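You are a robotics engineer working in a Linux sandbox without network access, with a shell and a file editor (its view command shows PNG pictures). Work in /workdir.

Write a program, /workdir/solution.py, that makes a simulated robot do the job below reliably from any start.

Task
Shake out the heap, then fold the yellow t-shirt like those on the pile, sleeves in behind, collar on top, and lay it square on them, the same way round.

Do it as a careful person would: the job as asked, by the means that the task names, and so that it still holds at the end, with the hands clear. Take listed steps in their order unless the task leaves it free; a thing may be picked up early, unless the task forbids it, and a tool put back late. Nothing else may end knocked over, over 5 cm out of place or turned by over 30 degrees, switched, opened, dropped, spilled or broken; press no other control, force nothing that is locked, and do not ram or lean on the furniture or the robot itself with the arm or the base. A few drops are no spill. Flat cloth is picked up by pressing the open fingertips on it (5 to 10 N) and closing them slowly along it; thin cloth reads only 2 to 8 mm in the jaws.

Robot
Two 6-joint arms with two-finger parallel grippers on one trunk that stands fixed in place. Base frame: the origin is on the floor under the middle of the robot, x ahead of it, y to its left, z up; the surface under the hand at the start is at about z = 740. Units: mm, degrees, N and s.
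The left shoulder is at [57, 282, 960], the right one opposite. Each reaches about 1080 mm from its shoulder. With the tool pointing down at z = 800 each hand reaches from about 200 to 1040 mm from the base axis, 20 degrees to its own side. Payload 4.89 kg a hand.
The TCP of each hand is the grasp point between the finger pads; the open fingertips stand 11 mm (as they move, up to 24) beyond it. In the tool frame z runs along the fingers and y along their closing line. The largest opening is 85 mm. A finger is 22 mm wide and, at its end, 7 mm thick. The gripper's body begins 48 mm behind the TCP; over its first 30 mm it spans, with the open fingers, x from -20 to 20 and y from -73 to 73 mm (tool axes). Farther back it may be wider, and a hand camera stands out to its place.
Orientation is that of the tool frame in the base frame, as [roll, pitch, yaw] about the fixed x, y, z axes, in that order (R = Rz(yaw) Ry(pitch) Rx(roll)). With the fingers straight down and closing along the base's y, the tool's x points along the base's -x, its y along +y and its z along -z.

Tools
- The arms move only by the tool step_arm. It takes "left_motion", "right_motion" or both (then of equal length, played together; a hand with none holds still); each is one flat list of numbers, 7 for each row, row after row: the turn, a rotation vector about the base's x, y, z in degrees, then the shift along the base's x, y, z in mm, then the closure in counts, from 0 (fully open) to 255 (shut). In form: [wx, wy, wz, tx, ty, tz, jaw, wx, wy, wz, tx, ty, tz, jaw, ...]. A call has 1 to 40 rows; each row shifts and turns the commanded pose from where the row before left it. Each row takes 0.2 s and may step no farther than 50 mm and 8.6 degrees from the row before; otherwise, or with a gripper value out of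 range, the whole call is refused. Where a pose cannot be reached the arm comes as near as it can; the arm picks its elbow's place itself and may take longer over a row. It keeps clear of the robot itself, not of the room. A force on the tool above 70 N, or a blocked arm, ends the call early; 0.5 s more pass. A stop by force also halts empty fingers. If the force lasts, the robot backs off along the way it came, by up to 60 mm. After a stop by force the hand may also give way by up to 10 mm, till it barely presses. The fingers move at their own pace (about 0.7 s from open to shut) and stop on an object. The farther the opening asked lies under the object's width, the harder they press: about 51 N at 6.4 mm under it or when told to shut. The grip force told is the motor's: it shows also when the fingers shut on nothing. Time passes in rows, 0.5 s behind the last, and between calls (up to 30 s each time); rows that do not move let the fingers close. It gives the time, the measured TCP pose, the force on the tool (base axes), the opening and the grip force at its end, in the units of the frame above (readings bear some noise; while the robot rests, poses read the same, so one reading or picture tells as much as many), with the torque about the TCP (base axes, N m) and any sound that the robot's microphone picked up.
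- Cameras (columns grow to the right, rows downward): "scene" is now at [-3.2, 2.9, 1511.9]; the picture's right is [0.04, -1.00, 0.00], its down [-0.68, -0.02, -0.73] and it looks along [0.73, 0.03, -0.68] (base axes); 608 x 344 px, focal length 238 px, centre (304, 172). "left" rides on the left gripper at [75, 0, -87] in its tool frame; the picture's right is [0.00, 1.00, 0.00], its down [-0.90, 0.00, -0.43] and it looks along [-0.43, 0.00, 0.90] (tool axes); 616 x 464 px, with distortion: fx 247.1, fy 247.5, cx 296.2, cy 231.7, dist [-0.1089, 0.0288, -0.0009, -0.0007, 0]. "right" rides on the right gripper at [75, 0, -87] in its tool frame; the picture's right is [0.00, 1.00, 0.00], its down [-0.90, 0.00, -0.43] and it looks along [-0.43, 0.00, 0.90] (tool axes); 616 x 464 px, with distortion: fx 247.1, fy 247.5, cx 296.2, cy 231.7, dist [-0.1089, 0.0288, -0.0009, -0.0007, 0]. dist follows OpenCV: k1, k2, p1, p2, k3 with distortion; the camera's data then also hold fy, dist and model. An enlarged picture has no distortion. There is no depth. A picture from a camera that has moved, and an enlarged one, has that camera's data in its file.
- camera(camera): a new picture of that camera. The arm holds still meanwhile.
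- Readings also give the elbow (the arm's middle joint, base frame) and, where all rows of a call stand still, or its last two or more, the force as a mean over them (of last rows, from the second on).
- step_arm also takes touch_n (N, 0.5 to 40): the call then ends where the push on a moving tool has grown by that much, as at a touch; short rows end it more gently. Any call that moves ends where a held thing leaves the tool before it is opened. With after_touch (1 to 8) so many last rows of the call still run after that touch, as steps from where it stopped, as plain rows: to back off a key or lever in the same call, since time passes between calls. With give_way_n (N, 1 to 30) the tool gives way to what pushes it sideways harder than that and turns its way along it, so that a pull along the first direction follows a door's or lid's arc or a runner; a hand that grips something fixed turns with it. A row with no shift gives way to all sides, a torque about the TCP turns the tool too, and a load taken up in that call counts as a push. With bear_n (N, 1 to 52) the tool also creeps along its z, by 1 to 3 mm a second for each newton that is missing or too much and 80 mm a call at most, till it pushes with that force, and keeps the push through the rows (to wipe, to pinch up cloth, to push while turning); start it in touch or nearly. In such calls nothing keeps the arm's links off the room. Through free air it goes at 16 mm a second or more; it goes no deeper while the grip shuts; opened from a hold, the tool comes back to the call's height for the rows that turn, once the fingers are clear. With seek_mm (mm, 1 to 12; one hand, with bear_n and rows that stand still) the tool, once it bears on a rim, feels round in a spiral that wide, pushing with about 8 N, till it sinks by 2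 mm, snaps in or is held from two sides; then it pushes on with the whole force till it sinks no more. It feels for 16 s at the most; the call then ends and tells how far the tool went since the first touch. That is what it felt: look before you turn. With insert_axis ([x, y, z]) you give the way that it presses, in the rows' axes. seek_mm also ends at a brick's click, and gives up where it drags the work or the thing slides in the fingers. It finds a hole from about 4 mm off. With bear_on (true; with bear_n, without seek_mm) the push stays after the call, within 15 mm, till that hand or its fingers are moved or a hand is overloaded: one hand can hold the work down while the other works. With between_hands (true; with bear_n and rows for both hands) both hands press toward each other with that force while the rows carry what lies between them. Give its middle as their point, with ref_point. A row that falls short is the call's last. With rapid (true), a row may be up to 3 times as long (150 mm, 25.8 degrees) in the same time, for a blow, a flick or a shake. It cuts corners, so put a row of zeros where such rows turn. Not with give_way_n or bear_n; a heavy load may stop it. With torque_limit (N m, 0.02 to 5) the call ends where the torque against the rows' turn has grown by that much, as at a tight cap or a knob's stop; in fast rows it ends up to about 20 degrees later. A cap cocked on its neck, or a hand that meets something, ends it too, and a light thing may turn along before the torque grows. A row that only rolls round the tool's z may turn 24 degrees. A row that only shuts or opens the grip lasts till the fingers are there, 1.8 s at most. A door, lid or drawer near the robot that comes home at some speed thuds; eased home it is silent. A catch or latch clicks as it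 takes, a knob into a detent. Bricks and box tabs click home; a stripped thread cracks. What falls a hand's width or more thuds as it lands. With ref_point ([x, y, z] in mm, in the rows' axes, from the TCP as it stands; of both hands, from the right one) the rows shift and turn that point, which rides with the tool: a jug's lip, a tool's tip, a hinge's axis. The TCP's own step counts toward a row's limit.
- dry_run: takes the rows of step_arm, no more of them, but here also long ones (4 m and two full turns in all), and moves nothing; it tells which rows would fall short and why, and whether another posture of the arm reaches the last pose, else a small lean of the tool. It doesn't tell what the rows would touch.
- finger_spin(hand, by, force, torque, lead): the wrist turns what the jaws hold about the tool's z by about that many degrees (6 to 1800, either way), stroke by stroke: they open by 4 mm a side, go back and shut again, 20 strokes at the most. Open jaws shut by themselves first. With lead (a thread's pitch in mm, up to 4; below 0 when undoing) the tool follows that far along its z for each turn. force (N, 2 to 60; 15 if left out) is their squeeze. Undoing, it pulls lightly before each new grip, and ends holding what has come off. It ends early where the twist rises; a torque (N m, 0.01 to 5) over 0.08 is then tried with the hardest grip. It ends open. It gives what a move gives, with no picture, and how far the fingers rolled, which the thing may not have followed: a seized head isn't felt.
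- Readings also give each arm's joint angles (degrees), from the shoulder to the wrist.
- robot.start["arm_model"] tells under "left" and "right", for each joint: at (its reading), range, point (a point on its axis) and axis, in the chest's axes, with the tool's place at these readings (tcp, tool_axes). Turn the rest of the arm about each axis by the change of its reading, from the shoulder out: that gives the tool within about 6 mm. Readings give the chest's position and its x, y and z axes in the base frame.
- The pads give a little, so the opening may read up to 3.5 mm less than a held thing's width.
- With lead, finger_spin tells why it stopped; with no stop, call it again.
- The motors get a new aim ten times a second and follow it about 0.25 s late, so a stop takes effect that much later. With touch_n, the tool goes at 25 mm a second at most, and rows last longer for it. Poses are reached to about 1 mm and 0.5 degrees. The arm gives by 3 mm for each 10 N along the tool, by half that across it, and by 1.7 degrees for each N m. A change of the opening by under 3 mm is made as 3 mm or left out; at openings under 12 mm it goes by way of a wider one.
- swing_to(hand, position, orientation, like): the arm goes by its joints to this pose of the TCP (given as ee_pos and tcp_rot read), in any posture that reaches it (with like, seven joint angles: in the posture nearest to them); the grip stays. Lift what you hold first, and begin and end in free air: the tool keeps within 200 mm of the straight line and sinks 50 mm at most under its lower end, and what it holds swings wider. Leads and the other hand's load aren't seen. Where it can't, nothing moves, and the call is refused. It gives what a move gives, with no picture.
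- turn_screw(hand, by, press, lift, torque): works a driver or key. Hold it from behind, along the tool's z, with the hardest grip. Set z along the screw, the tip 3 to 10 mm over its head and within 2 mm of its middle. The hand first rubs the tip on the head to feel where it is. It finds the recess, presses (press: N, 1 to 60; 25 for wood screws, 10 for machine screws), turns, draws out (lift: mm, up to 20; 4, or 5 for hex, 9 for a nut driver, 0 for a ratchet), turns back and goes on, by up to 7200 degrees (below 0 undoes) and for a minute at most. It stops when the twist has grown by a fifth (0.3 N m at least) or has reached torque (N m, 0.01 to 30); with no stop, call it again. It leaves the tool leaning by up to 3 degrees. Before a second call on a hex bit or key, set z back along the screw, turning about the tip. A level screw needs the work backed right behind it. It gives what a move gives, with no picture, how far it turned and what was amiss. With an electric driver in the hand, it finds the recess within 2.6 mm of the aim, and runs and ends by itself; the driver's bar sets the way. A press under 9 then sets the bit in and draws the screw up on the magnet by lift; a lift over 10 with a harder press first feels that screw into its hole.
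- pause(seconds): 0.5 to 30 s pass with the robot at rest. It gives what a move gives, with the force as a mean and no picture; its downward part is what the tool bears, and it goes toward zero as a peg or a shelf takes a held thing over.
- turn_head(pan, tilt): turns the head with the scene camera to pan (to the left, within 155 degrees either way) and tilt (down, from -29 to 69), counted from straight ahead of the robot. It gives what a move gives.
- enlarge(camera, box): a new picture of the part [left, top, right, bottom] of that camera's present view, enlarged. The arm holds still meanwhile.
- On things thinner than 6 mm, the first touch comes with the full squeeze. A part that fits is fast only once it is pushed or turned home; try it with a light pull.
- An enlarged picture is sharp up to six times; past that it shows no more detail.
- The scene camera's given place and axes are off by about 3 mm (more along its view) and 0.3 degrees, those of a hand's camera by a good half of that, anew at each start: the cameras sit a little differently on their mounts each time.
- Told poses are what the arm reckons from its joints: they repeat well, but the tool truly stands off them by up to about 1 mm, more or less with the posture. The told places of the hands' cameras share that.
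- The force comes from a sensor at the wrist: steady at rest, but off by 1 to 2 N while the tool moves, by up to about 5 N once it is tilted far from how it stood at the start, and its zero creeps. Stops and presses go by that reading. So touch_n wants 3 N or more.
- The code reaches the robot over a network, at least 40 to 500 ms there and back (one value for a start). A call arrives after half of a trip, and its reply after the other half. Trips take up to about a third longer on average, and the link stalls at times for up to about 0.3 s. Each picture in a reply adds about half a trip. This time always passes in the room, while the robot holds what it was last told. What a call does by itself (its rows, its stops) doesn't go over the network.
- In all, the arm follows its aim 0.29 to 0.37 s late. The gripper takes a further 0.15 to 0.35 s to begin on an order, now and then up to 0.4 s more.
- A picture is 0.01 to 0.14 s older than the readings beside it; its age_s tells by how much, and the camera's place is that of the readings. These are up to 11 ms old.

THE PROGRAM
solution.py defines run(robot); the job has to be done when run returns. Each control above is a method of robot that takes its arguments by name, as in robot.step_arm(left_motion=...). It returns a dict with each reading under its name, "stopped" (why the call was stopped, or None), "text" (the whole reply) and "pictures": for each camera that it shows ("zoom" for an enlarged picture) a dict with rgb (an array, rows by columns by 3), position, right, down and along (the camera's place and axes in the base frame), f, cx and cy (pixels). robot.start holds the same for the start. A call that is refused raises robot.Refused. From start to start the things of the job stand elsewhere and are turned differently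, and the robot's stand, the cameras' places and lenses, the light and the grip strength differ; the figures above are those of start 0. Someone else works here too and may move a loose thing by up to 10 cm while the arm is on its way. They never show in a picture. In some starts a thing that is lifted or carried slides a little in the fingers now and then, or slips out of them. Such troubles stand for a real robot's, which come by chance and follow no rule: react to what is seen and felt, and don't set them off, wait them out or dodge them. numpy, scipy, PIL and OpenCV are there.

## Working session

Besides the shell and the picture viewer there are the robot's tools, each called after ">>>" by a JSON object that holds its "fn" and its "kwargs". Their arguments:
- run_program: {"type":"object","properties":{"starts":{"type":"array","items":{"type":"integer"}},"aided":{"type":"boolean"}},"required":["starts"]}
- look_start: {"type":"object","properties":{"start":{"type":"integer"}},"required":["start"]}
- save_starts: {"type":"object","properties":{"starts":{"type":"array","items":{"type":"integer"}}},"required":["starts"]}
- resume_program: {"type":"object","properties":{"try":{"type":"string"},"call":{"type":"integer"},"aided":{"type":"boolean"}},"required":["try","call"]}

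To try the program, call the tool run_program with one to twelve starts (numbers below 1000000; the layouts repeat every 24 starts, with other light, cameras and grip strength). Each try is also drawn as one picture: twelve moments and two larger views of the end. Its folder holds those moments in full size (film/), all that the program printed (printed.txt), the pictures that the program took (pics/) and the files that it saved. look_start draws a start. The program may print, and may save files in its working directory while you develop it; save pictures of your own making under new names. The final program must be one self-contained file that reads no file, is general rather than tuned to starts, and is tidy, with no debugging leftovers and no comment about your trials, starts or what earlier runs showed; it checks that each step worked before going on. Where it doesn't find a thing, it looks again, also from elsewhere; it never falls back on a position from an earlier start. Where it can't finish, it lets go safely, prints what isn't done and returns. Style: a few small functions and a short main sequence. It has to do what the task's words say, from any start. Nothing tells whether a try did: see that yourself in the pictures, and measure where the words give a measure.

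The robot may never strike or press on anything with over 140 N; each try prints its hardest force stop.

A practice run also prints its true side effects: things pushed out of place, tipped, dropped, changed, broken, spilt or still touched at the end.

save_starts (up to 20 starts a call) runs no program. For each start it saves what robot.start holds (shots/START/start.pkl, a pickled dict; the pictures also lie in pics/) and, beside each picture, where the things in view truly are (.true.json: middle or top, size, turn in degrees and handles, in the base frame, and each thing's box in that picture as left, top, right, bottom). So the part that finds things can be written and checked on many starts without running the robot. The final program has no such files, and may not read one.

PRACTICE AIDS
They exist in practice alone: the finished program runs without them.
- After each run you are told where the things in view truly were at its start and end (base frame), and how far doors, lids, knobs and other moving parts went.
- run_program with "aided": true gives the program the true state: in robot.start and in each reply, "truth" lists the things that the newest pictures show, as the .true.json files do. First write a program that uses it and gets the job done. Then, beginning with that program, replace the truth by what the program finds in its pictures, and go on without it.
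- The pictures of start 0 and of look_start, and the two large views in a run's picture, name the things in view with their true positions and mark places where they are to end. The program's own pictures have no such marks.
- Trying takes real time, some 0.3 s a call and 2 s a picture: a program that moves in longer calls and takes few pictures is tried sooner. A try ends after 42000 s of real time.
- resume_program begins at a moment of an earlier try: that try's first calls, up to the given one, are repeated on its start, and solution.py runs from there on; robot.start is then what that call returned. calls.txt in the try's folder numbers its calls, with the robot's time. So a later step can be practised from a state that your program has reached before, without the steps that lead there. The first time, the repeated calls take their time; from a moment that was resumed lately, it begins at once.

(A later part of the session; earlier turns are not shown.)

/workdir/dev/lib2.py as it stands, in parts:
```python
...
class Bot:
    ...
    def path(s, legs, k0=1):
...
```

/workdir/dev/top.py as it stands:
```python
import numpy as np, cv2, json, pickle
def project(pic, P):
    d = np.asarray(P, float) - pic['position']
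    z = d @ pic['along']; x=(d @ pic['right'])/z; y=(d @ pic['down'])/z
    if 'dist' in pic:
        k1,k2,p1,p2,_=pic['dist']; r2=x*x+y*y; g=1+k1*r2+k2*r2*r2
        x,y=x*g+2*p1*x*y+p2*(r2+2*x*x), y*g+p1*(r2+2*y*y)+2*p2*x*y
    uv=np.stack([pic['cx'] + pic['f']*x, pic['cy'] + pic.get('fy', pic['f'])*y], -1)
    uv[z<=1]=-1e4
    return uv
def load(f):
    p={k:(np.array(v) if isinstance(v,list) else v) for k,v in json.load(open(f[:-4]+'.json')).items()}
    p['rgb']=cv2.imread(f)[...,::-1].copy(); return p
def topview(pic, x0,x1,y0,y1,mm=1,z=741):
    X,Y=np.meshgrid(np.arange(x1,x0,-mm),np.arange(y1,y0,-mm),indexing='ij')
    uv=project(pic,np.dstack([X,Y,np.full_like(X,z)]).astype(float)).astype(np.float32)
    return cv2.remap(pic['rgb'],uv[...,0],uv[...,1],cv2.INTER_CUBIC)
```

View /workdir/dev/s.png

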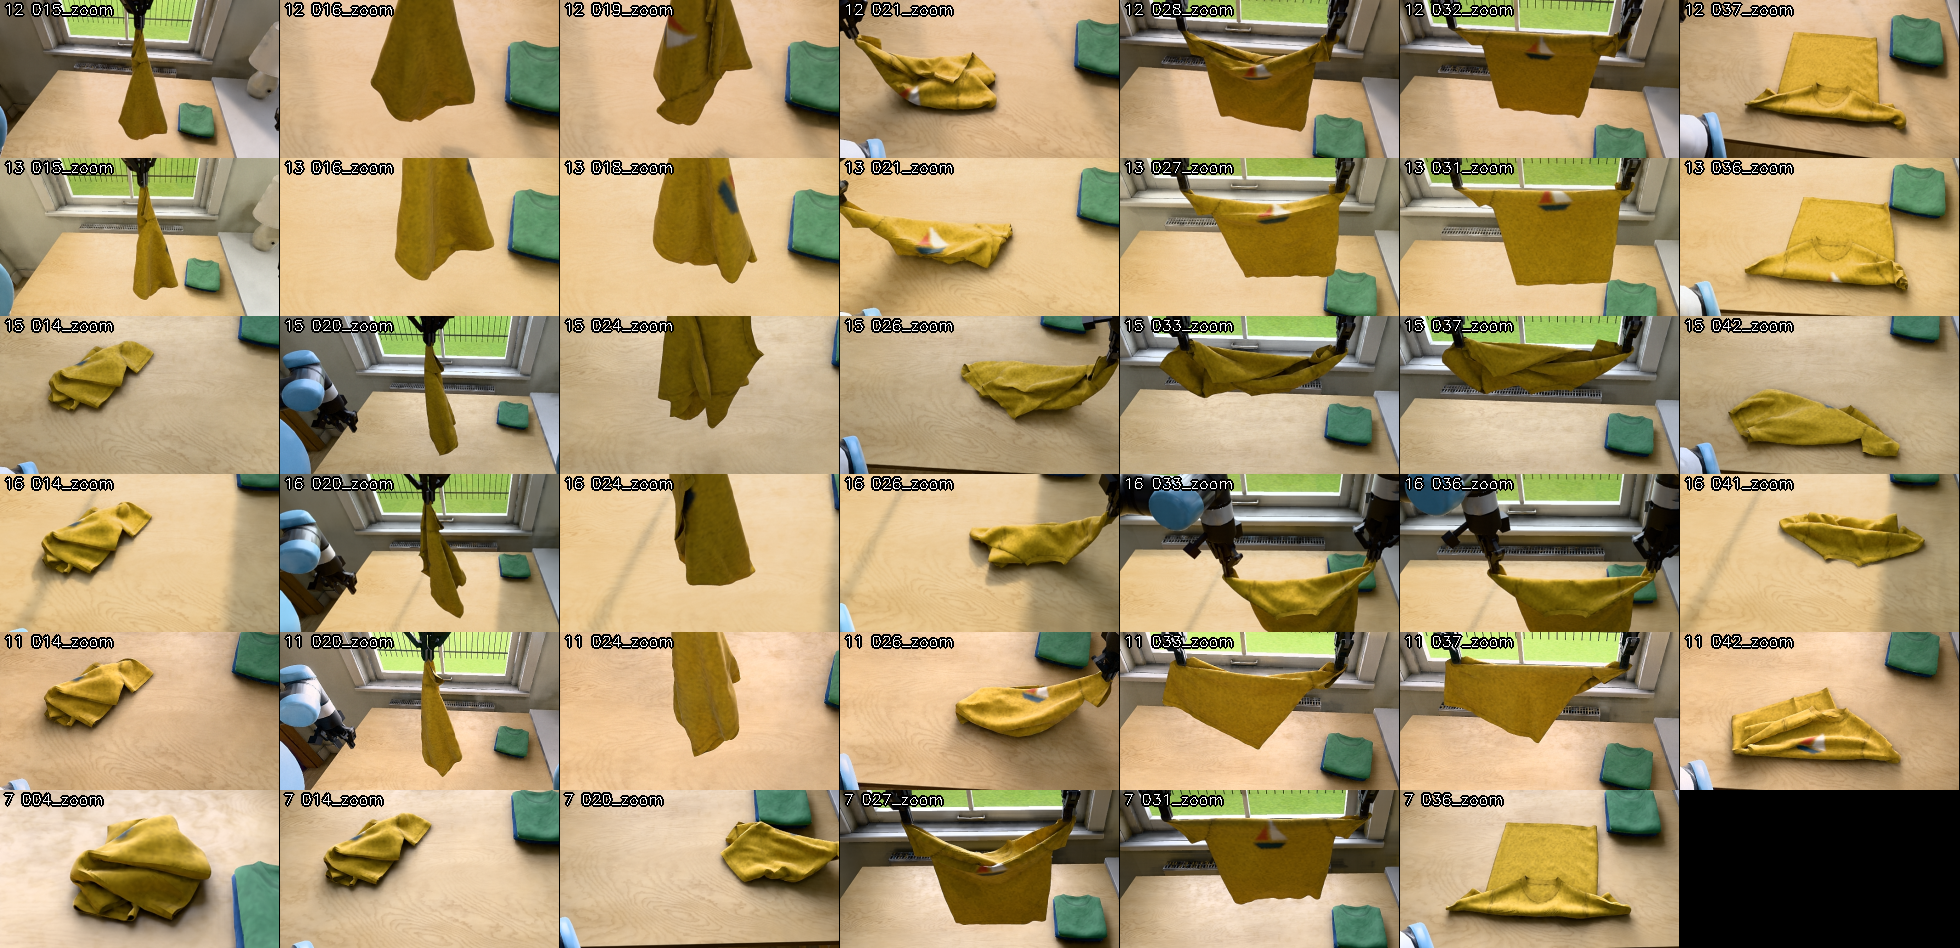

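```bash
cd /workdir; python3 - <<'E'
import sys,glob; sys.path.insert(0,'dev')
from top import *
T=[]
for f in ['runs/006_start7/pics/036_zoom.png','runs/006_start12/pics/037_zoom.png','runs/006_start7/pics/014_zoom.png','runs/006_start7/pics/020_zoom.png']:
    x0,x1,y0,y1=(280,700,-200,380) if '03' in f[-12:] else (380,800,-100,480) if '014' in f else (280,700,-400,180)
    mm=0.8; im=topview(load(f),x0,x1,y0,y1,mm,z=745)[...,::-1].copy()
    P=lambda x,y:(int((y1-y)/mm),int((x1-x)/mm))
    for x in range(300,930,50): cv2.line(im,P(x,y1),P(x,y1-10),(0,0,0),1); cv2.putText(im,str(x),P(x,y1-10),0,0.4,(0,0,0))
    for y in range(-400,500,50): cv2.line(im,P(x0,y),P(x0+10,y),(0,0,0),1); cv2.putText(im,str(y),P(x0+12,y),0,0.4,(0,0,0))
    T.append(im)
cv2.imwrite('dev/s.png',np.vstack([np.hstack(T[:2]),np.hstack(T[2:])]))
E
grep -hE "DRY" runs/006_start13/log.txt | cut -c1-300; for s in 13 15 16 7 11; do echo == $s; grep -E "^(bear|down|close|half|rise)|^    \[|TRUTH (laid|dragged)" runs/006_start$s/log.txt | grep -v "as much as was asked" | cut -c1-210; done
```

```text
DRY half 50 every row is in reach
DRY half 65 every row is in reach
DRY half 80 every row is in reach
DRY half lean every row is in reach
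== 13
bear[4] t=3.2 w=8 | l [400, 300, 768] d[-0.1, -0.4, -5.8] F[-2.1, -0.4, 9.3] gap 40.1 gf 0.3 | r [400, -250, 768] d[-0.3, -0.5, -5.8] F[-2.4, -0.3, 7.3] gap 40.3 gf 0.4
down[3] t=8.2 w=40 | l [699, 94, 764] d[1.1, -1.1, 2.1] F[-0.7, -1.3, 11.6] gap 32.4 gf 1.6
close[1] t=9.6 w=91 | l [712, 84, 765] d[0.1, -0.2, 1.1] F[-2.1, 0.6, 8.7] gap 2.4 gf 49.5
  TRUTH laid ABCD [[472, 306, 746], [482, 132, 741], [506, 79, 741], [456, 457, 937]] N [497, 308, 752] c [466, 264, 782] open 0.29 top 945.0 
down[3] t=22.3 w=362 | r [506, 80, 763] d[0.5, 2.0, 2.1] F[-0.7, 1.2, 10.3] gap 41.3 gf 2.0
close[1] t=23.7 w=404 | r [512, 99, 764] d[0.7, 0.6, 3.2] F[-0.9, -0.8, 12.5] gap 3.1 gf 49.1
rise[15] t=27.4 w=509 | l [600, 270, 1220] d[-0.5, -1.2, -3.0] F[-0.2, -0.2, -0.4] gap 1.9 gf 49.7 | r [600, -110, 1220] d[-0.1, -1.0, -1.9] F[-0.8, 1.1, -1.6] gap 3.1 gf 49.8
half 218.50138443497332
== 15
bear[4] t=3.6 w=11 | l [400, 300, 768] d[0.3, 0.3, -5.5] F[-0.2, 0.0, 5.1] gap 40.5 gf 0.0 | r [400, -250, 768] d[-0.4, -0.1, -5.6] F[-0.6, 0.2, 3.2] gap 39.6 gf 0.1
down[3] t=9.6 w=52 | l [751, 163, 766] d[0.4, -1.4, 3.6] F[-0.1, -1.9, 12.5] gap 51.2 gf 3.5
close[2] t=12.2 w=172 | l [756, 139, 768] d[0.3, 1.0, 4.9] F[-1.6, 3.7, 13.7] gap 6.0 gf 4.1
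  TRUTH dragged ABCD [[538, 258, 742], [610, 285, 741], [676, 150, 744], [484, 419, 747]] N [638, 324, 744] c [569, 305, 756] open 0.32 top 790.0 
down[3] t=22.9 w=325 | r [670, 158, 763] d[0.7, 0.2, 1.9] F[-0.6, -1.3, 6.5] gap 40.0 gf 0.8
close[2] t=24.2 w=359 | r [657, 174, 764] d[1.6, -0.3, 1.9] F[0.9, -1.2, 6.9] gap 2.4 gf 56.3
  TRUTH laid ABCD [[534, 134, 743], [392, -29, 742], [450, -267, 931], [461, 58, 744]] N [414, -183, 742] c [465, -92, 782] open 0.36 top 943.0 
down[3] t=41.0 w=798 | l [459, 60, 763] d[1.4, -0.9, 3.1] F[1.4, -1.4, 13.2] gap 40.7 gf 3.1
close[2] t=43.0 w=855 | l [474, 47, 764] d[0.1, 0.5, 4.2] F[-1.7, 3.1, 16.4] gap 6.0 gf 27.0
rise[12] t=46.5 w=962 | l [600, 270, 1220] d[-0.8, 0.4, -2.0] F[-0.2, -0.6, -0.5] gap 5.2 gf 56.2 | r [600, -110, 1220] d[0.7, 0.6, -0.3] F[0.2, 0.7, 0.6] gap 2.4 gf 55.5
half 217.65547316803222
== 16
bear[4] t=3.5 w=9 | l [400, 300, 768] d[-0.3, 0.1, -5.8] F[-0.9, 0.4, 6.0] gap 40.2 gf 0.0 | r [400, -250, 768] d[-0.3, -0.3, -5.8] F[-1.0, 0.2, 7.4] gap 39.9 gf 0.3
down[3] t=9.1 w=48 | l [706, 99, 766] d[1.4, -0.8, 3.6] F[1.0, -1.9, 11.8] gap 51.1 gf 3.0
close[1] t=11.1 w=141 | l [721, 78, 766] d[0.7, 0.1, 6.5] F[-1.6, 1.7, 14.5] gap 3.1 gf 43.2
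  TRUTH dragged ABCD [[525, 250, 742], [600, 282, 741], [655, 141, 746], [486, 416, 750]] N [632, 318, 744] c [562, 303, 756] open 0.31 top 790.0 
down[3] t=21.6 w=308 | r [646, 156, 763] d[0.1, 0.4, 1.1] F[-0.6, -0.8, 6.8] gap 39.9 gf 0.6
close[1] t=23.4 w=354 | r [637, 173, 763] d[-0.2, 1.6, 3.0] F[-0.9, 1.3, 9.9] gap 3.8 gf 10.5
  TRUTH laid ABCD [[507, 33, 742], [484, -113, 741], [451, -268, 927], [500, 89, 749]] N [419, -130, 758] c [472, -106, 783] open 0.26 top 943.0 
down[3] t=38.2 w=747 | l [502, 82, 763] d[0.9, -2.4, 1.2] F[1.0, -4.7, 18.4] gap 41.6 gf 4.8
close[1] t=40.1 w=810 | l [508, 63, 763] d[0.0, -0.3, 1.5] F[-1.3, -1.1, 14.2] gap 16.8 gf 11.6
rise[22] t=43.8 w=916 | l [600, 270, 1220] d[-42.8, -92.4, -183.8] F[0.2, -0.4, -0.2] gap 2.4 gf 11.1 | r [600, -110, 1220] d[-74.6, -80.4, -106.6] F[0.1, -0.3, -0.6] gap 3.5 gf 8.9
half 191.10632511772081
== 7
bear[4] t=3.3 w=8 | l [400, 300, 768] d[-0.3, 0.5, -5.6] F[-1.7, 0.0, 9.2] gap 40.3 gf 0.5 | r [400, -250, 768] d[-0.1, 0.1, -5.9] F[-1.5, -0.5, 7.1] gap 40.3 gf 0.2
down[3] t=8.6 w=42 | l [746, 98, 766] d[1.8, -1.8, 3.3] F[1.1, -1.9, 12.7] gap 51.1 gf 4.1
close[2] t=11.3 w=165 | l [760, 77, 766] d[0.8, 0.5, 6.3] F[-2.2, 3.0, 13.5] gap 11.8 gf 5.1
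  TRUTH dragged ABCD [[551, 242, 741], [607, 285, 741], [671, 149, 744], [483, 417, 746]] N [638, 323, 744] c [567, 305, 756] open 0.31 top 790.0 
down[3] t=21.8 w=332 | r [670, 152, 763] d[0.1, 0.3, 1.1] F[-1.4, -0.4, 6.7] gap 40.7 gf 0.7
close[2] t=22.9 w=361 | r [664, 171, 763] d[1.4, -0.4, 2.9] F[0.0, -2.7, 10.0] gap 2.2 gf 45.5
  TRUTH laid ABCD [[413, -64, 742], [464, -127, 741], [430, -379, 877], [600, -66, 747]] N [500, -210, 748] c [483, -173, 767] open 0.36 top 884.0 
down[3] t=30.7 w=576 | l [600, -66, 763] d[-1.5, -2.2, 3.6] F[-5.1, 1.3, 22.9] gap 42.2 gf 6.0
close[2] t=31.9 w=616 | l [582, -75, 763] d[1.2, -0.8, 6.4] F[4.2, 1.1, 13.6] gap 1.5 gf 45.8
rise[13] t=36.1 w=750 | l [600, 270, 1220] d[-1.9, -0.8, -6.8] F[-0.1, -0.2, -0.9] gap 1.5 gf 45.8 | r [600, -110, 1220] d[-1.1, -0.7, -5.9] F[0.1, 0.4, -0.9] gap 2.2 gf 45.5
half 247.15154258066042
== 11
bear[4] t=3.5 w=9 | l [400, 300, 768] d[0.2, 0.2, -3.3] F[0.6, 0.6, 1.1] gap 39.6 gf 0.1 | r [400, -250, 768] d[-0.4, 0.0, -5.5] F[-1.9, -0.4, 7.0] gap 40.0 gf 0.1
down[3] t=9.2 w=45 | l [709, 83, 768] d[1.1, -1.1, 3.7] F[0.7, 0.8, 8.9] gap 40.0 gf 0.8
close[2] t=10.6 w=108 | l [723, 68, 769] d[-0.0, 0.4, 3.3] F[-0.8, 3.1, 8.0] gap 2.8 gf 48.0
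  TRUTH dragged ABCD [[528, 245, 742], [604, 278, 741], [658, 135, 744], [490, 413, 744]] N [636, 314, 744] c [566, 298, 756] open 0.31 top 789.0 
down[3] t=21.2 w=258 | r [649, 152, 763] d[-0.1, 0.6, 1.7] F[-1.2, -1.3, 7.9] gap 40.4 gf 1.1
close[2] t=22.7 w=293 | r [640, 170, 764] d[0.1, 1.1, 2.0] F[-0.6, -0.4, 7.8] gap 3.6 gf 8.9
  TRUTH laid ABCD [[410, 95, 742], [456, -81, 742], [454, -269, 920], [495, 71, 747]] N [516, -181, 742] c [455, -86, 781] open 0.35 top 936.0 
down[3] t=35.8 w=603 | l [497, 73, 763] d[-0.7, -0.1, 4.2] F[-0.7, 1.5, 11.4] gap 40.0 gf 1.8
close[2] t=37.1 w=652 | l [481, 61, 764] d[1.3, 0.3, 4.6] F[3.1, 3.4, 14.6] gap 3.2 gf 47.7
rise[12] t=40.4 w=762 | l [600, 270, 1220] d[-1.4, 0.4, 0.4] F[0.4, 0.2, 0.1] gap 3.2 gf 48.3 | r [600, -110, 1220] d[0.3, 0.7, -1.5] F[0.0, 0.3, -0.7] gap 3.6 gf 9.0
half 216.90085292593943
```

View /workdir/dev/s.png

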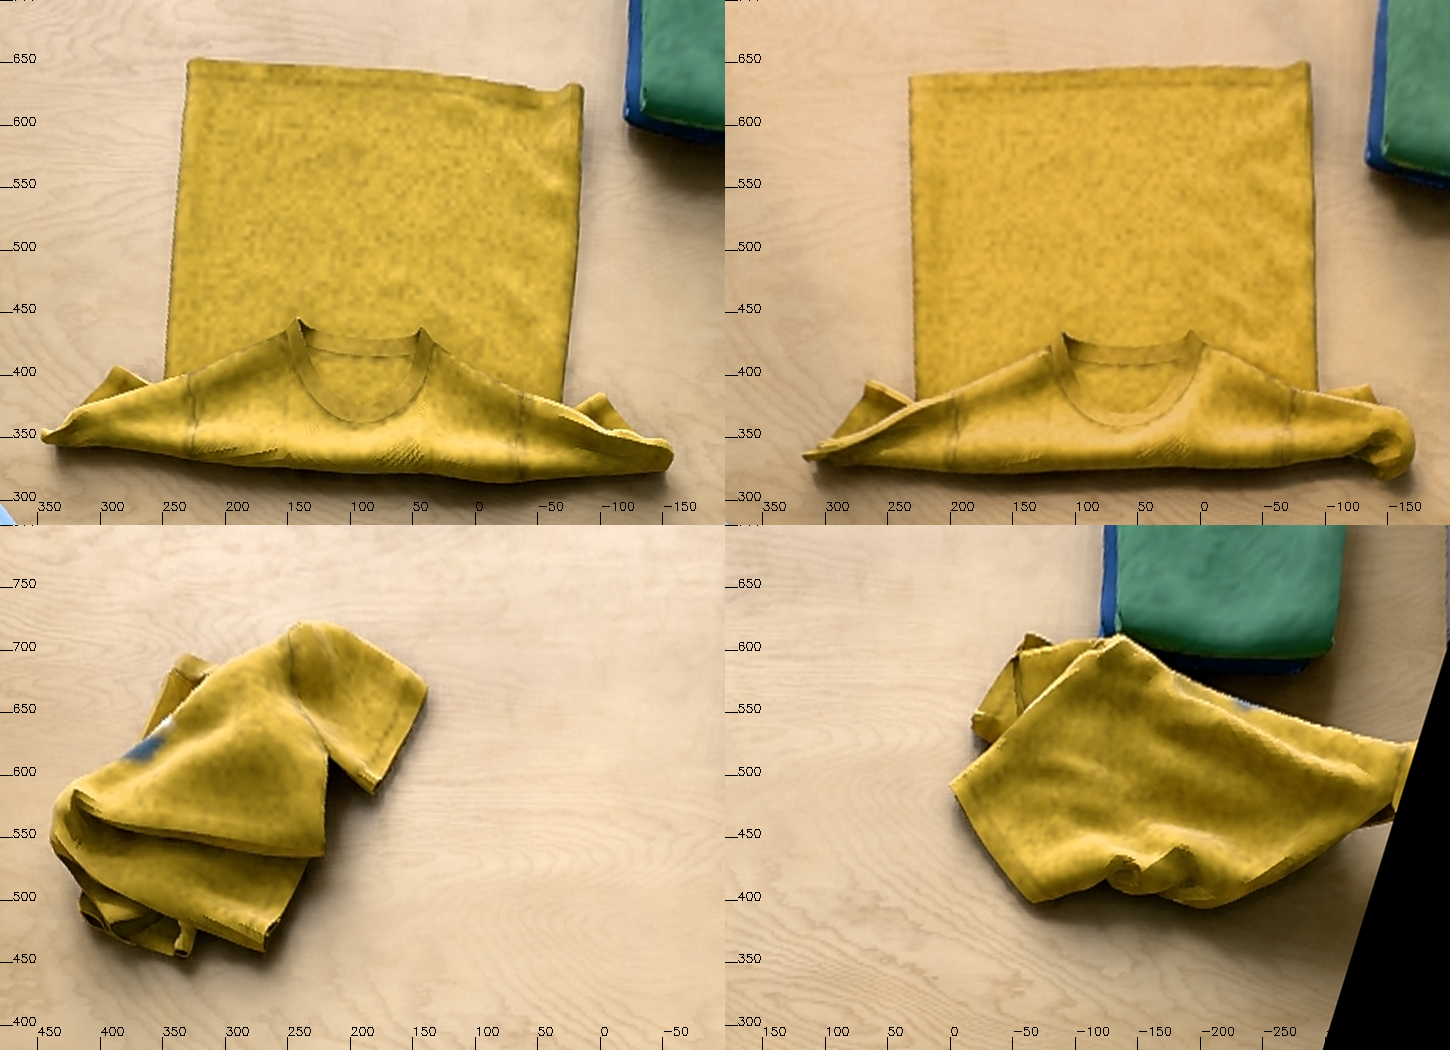

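```bash
cd /workdir; cat > solution.py <<'E'
import time
def run(robot):
    t=time.time(); r=robot.pause(seconds=8); print(round(t%100000), round(time.time()%100000), r['time'])
E
python3 -c "import time; print(time.time()%100000)"
```

```text
36330.198518037796
```

>>> {"fn": "resume_program", "kwargs": {"try": "006_start7", "call": 1}}

```text
start 7: the program ran to its end; ended at 10 s after 1 calls; force stops 0; side effects: none; picture: runs/007_start7/film.png
truly, at the start (base frame, mm): yellow t-shirt middle [804.0, 10.0, 762.0], its own corners (two of the hem, then the upper outer ends) [[760.0, -24.0, 743.0], [807.0, 17.0, 742.0], [850.0, -43.0, 741.0], [736.0, 113.0, 742.0]], the middle of its top edge [841.0, 55.0, 742.0], 22% lying open; folded green t-shirt middle [682.0, -211.0, 771.0], turned -93.0 degrees; folded blue t-shirt middle [692.0, -211.0, 750.0], turned -96.0 degrees
truly, at the end (base frame, mm): yellow t-shirt middle [804.0, 10.0, 762.0], its own corners (two of the hem, then the upper outer ends) [[760.0, -24.0, 743.0], [807.0, 17.0, 742.0], [850.0, -43.0, 741.0], [736.0, 113.0, 742.0]], the middle of its top edge [841.0, 55.0, 742.0], 22% lying open; folded green t-shirt middle [682.0, -211.0, 771.0], turned -93.0 degrees; folded blue t-shirt middle [692.0, -211.0, 750.0], turned -96.0 degrees
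36395 36411 10.4
```

>>> {"fn": "resume_program", "kwargs": {"try": "006_start12", "call": 1}}

```text
start 12: the program ran to its end; ended at 10 s after 1 calls; force stops 0; side effects: none; picture: runs/008_start12/film.png
truly, at the start (base frame, mm): yellow t-shirt middle [803.0, 56.0, 762.0], its own corners (two of the hem, then the upper outer ends) [[766.0, 15.0, 743.0], [804.0, 63.0, 742.0], [858.0, 13.0, 741.0], [716.0, 144.0, 742.0]], the middle of its top edge [831.0, 107.0, 742.0], 22% lying open; folded green t-shirt middle [652.0, -235.0, 771.0], turned -96.0 degrees; folded blue t-shirt middle [662.0, -237.0, 750.0], turned -98.0 degrees
truly, at the end (base frame, mm): yellow t-shirt middle [803.0, 56.0, 762.0], its own corners (two of the hem, then the upper outer ends) [[766.0, 15.0, 743.0], [804.0, 63.0, 742.0], [858.0, 13.0, 741.0], [716.0, 144.0, 742.0]], the middle of its top edge [831.0, 107.0, 742.0], 22% lying open; folded green t-shirt middle [652.0, -235.0, 771.0], turned -96.0 degrees; folded blue t-shirt middle [662.0, -237.0, 750.0], turned -98.0 degrees
36473 36494 10.4
```

```bash
cd /workdir; ls; ls dev runs; cat dev/lib2.py
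```

```text
dev
pics
runs
shots
solution.py
start0
dev:
e1.py
e2.py
e3.py
kin.py
lib0.py
lib1.py
lib2.py
mock.py
s.png
s2.png
sheet.py
sheet0.py
sheet_scene0.png
sheet_scene1.png
t3.py
top.py

runs:
002_start1
004_start0
005_start10
005_start12
005_start14
005_start20
005_start22
005_start3
005_start4
005_start5
005_start8
005_start9
006_start11
006_start12
006_start13
006_start15
006_start16
006_start7
007_start7
008_start12
import numpy as np, cv2, pickle, time
from scipy.spatial.transform import Rotation as Rot
from scipy import ndimage as ndi

DOWN = Rot.from_euler('xyz', [180, 0, 180], degrees=True)
HANDS = ('left', 'right'); SIDE = {'left': 1, 'right': -1}
def rz(a): return Rot.from_euler('z', a, degrees=True)
def ry(a): return Rot.from_euler('y', a, degrees=True)
def rx(a): return Rot.from_euler('x', a, degrees=True)
def A(*x): return np.array(x, float)
def unit(v): return np.asarray(v, float)/np.linalg.norm(v)
def perp(d): return A(-d[1], d[0])
def ang(d): return float(np.degrees(np.arctan2(d[1], d[0])))
def wrap(a, m=360): return (a+m/2) % m-m/2
def counts(gap): return 255*(1-gap/85)
def tip(gap): return 24-57.3+np.sqrt(57.3**2-(gap/2-5.5)**2)
def closing(d, near=0): return rz(near+wrap(ang(d)-90-near, 180))*DOWN
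def lean(d, a):
    "turn a downward tool so that the fingers point towards d by a degrees"
    d = unit(d[:2]); return Rot.from_rotvec(A(d[1], -d[0], 0)*a, degrees=True)
def margin(h, p, R):
    s = SIDE[h]; z = R.as_matrix()[:, 2]; base = A(60, 420*s, 960); W = np.asarray(p, float)-242*z
    d = W[:2]-base[:2]; a = np.arctan2(d[1], d[0])+s*np.arcsin(min(1, 134/np.linalg.norm(d)))
    f = A(np.cos(a), np.sin(a), 0); W1 = W-100*unit(np.cross(z, A(-f[1], f[0], 0)))-base
    return 816-np.hypot(W1@f, W1[2])
def reach(h, p, R):
    for a in range(0, 90, 3):
        Q = lean(np.asarray(p[:2])-A(60, 420*SIDE[h]), a)*R
        if margin(h, p, Q) > 15: break
    return Q
LOG = open('log.txt', 'w')
def log(*a): print(*a, file=LOG, flush=True)

class Bot:
    def __init__(s, robot):
        s.r = robot; s.last = robot.start; s.scene = robot.start['pictures']['scene']
        s.jaw = {h: 0 for h in HANDS}; s.cmd = {}
        for h in s.jaw: s.sync(h)
        s.w0 = time.time()
    def sync(s, h): s.cmd[h] = (np.array(s.last[h+'_ee_pos'], float), Rot.from_euler('xyz', s.last[h+'_tcp_rot'], degrees=True))
    def pos(s, h): return s.cmd[h][0]
    def rot(s, h): return s.cmd[h][1]
    def rows(s, h, pts):
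        p, R = s.cmd[h]; out = []
        for q, Q, j in pts:
            out += list((Q*R.inv()).as_rotvec(degrees=True)) + list(np.array(q)-p) + [int(round(j))]
            p, R = np.array(q, float), Q
        s.jaw[h] = int(round(pts[-1][2])); s.cmd[h] = p, R
        return [float(x) for x in out]
    def play(s, paths, tag='', **kw):
        n = max(len(v) for v in paths.values())
        for i in range(0, n, 40):
            s.last = rep = s.r.step_arm(**{h+'_motion': s.rows(h, v[i:i+40]) for h, v in paths.items()}, **kw)
            extra = rep['text'].split('head pan, tilt')[-1].split('\n')[1:]
            s.show(f'{tag}[{n}]', paths)
            if extra: log('   ', extra)
            for h in paths:
                if rep['stopped'] or 'bear_n' in kw or np.linalg.norm(s.pos(h)-rep[h+'_ee_pos']) > 12: s.sync(h)
            if rep['stopped']: break
        return rep
    def path(s, legs, k0=1):
        hands = [h for h in HANDS if any(h in l for l in legs)]
        cur = {h: (s.pos(h), s.rot(h), s.jaw[h]) for h in hands}; out = {h: [] for h in hands}
        for l in legs:
            n = l.get('n', 1); G = {}
            for h in hands:
                g = list(l.get(h, ())) + [None]*3
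                p, R, j = [c if x is None else x for x, c in zip(g, cur[h])]
                p = np.array(p, float); rv = (R*cur[h][1].inv()).as_rotvec(degrees=True)
                n = max(n, int(np.ceil(np.linalg.norm(p-cur[h][0])/l.get('step', 49*k0))), int(np.ceil(np.linalg.norm(rv)/l.get('turn', 8.4*k0))))
                G[h] = p, rv, j
            for h, (p, rv, j) in G.items():
                p0, R0, j0 = cur[h]
                out[h] += [(p0+(p-p0)*k/n, Rot.from_rotvec(rv*k/n, degrees=True)*R0, j if l.get('snap', 1) else j0+(j-j0)*k/n) for k in range(1, n+1)]
                cur[h] = out[h][-1]
        return out
    def go(s, tag, *legs, **kw): return s.play(s.path(legs, 2.4 if kw.get('rapid') else 1), tag, **kw)
    def show(s, tag='', hands=HANDS):
        l = s.last
        log(f"{tag} t={l['time']} w={time.time()-s.w0:.0f}", *[f"| {h[0]} {np.round(s.pos(h)).astype(int).tolist()} d{np.round(l[h+'_ee_pos']-s.pos(h),1).tolist()} F{l[h+'_wrist_force']} gap {l[h+'_finger_gap']} gf {l[h+'_gripper_force']}" for h in hands])
    def zoom(s, pts, tag=''):
        uv = project(s.scene, pts); lo, hi = uv.min(0), uv.max(0)
        box = [int(max(0, lo[0])), int(max(0, lo[1])), int(min(608, hi[0])), int(min(344, hi[1]))]
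        rep = s.r.enlarge(camera='scene', box=box); s.tell(rep, tag)
        return rep['pictures']['zoom']
    def tell(s, rep, tag=''):
        for t in rep.get('truth') or []:
            if 'green' in t['name']: s.pile = t
            if 'yellow' in t['name']:
                s.tee = t; s.oc = np.array(t['own_corners']); s.neck = np.array(t['neck']); s.c = np.array(t['centre'])
                log('  TRUTH', tag, 'ABCD', s.oc.astype(int).tolist(), 'N', s.neck.astype(int).tolist(), 'c', s.c.astype(int).tolist(), 'open', t['lies_open'], 'top', t['top_z'], {k: v for k, v in t.items() if k not in ('name','own_corners','neck','centre','lies_open','top_z','corners','box')} or '')

def cube(c, r):
    return [np.array(c)+np.array(r)*[i, j, k] for i in (-1, 1) for j in (-1, 1) for k in (-1, 1)]
def project(pic, P):
    d = np.asarray(P, float) - pic['position']
    z = d @ pic['along']
    return np.stack([pic['cx'] + pic['f']*(d @ pic['right'])/z, pic['cy'] + pic.get('fy', pic['f'])*(d @ pic['down'])/z], -1)
def cloth_points(pic, z=744):
    X, Y = np.meshgrid(np.arange(200, 1050, 2.), np.arange(-700, 760, 2.), indexing='ij')
    uv = project(pic, np.dstack([X, Y, X*0+z])).astype(np.float32)
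    rgb = pic['rgb'].astype(np.float32)
    im = cv2.remap(rgb, uv[..., 0], uv[..., 1], cv2.INTER_LINEAR)
    ok = (im.sum(2) > 300) & (im[..., 0] > im[..., 2]*1.1)
    im = im/np.median(im[ok], 0)*A(215, 190, 150)
    m = ((2*im[..., 1]-im[..., 0]-im[..., 2])/(im[..., 1]+60) > 0.17) & (im[..., 0] > 0.95*im[..., 1])
    m = ndi.binary_opening(m, iterations=1)
    return np.stack([X[m], Y[m]], 1)
def which(robot):
    S = {0: [615.3, 271.9], 1: [542.9, 139.2], 2: [549.7, 111.3], 3: [553.3, 92.8], 4: [473.6, 23.9], 5: [563.1, 206.7], 6: [661.4, 252.3], 7: [642.3, 314.2], 8: [597.6, 241.1], 9: [604.1, 303.3], 10: [471.9, -49.4], 11: [599.0, 333.7], 12: [590.2, 196.5], 13: [585.5, 212.0], 14: [664.6, 262.6], 15: [563.6, 191.9], 16: [520.1, 209.2], 17: [531.8, 176.5], 18: [658.1, 297.5], 19: [558.9, 212.0], 20: [540.3, 149.3], 21: [553.2, 90.7], 22: [532.9, 173.6], 23: [564.3, 184.6]}
    return min(S, key=lambda k: np.linalg.norm(np.array(S[k])-robot.start['left_ee_pos'][:2]))
```

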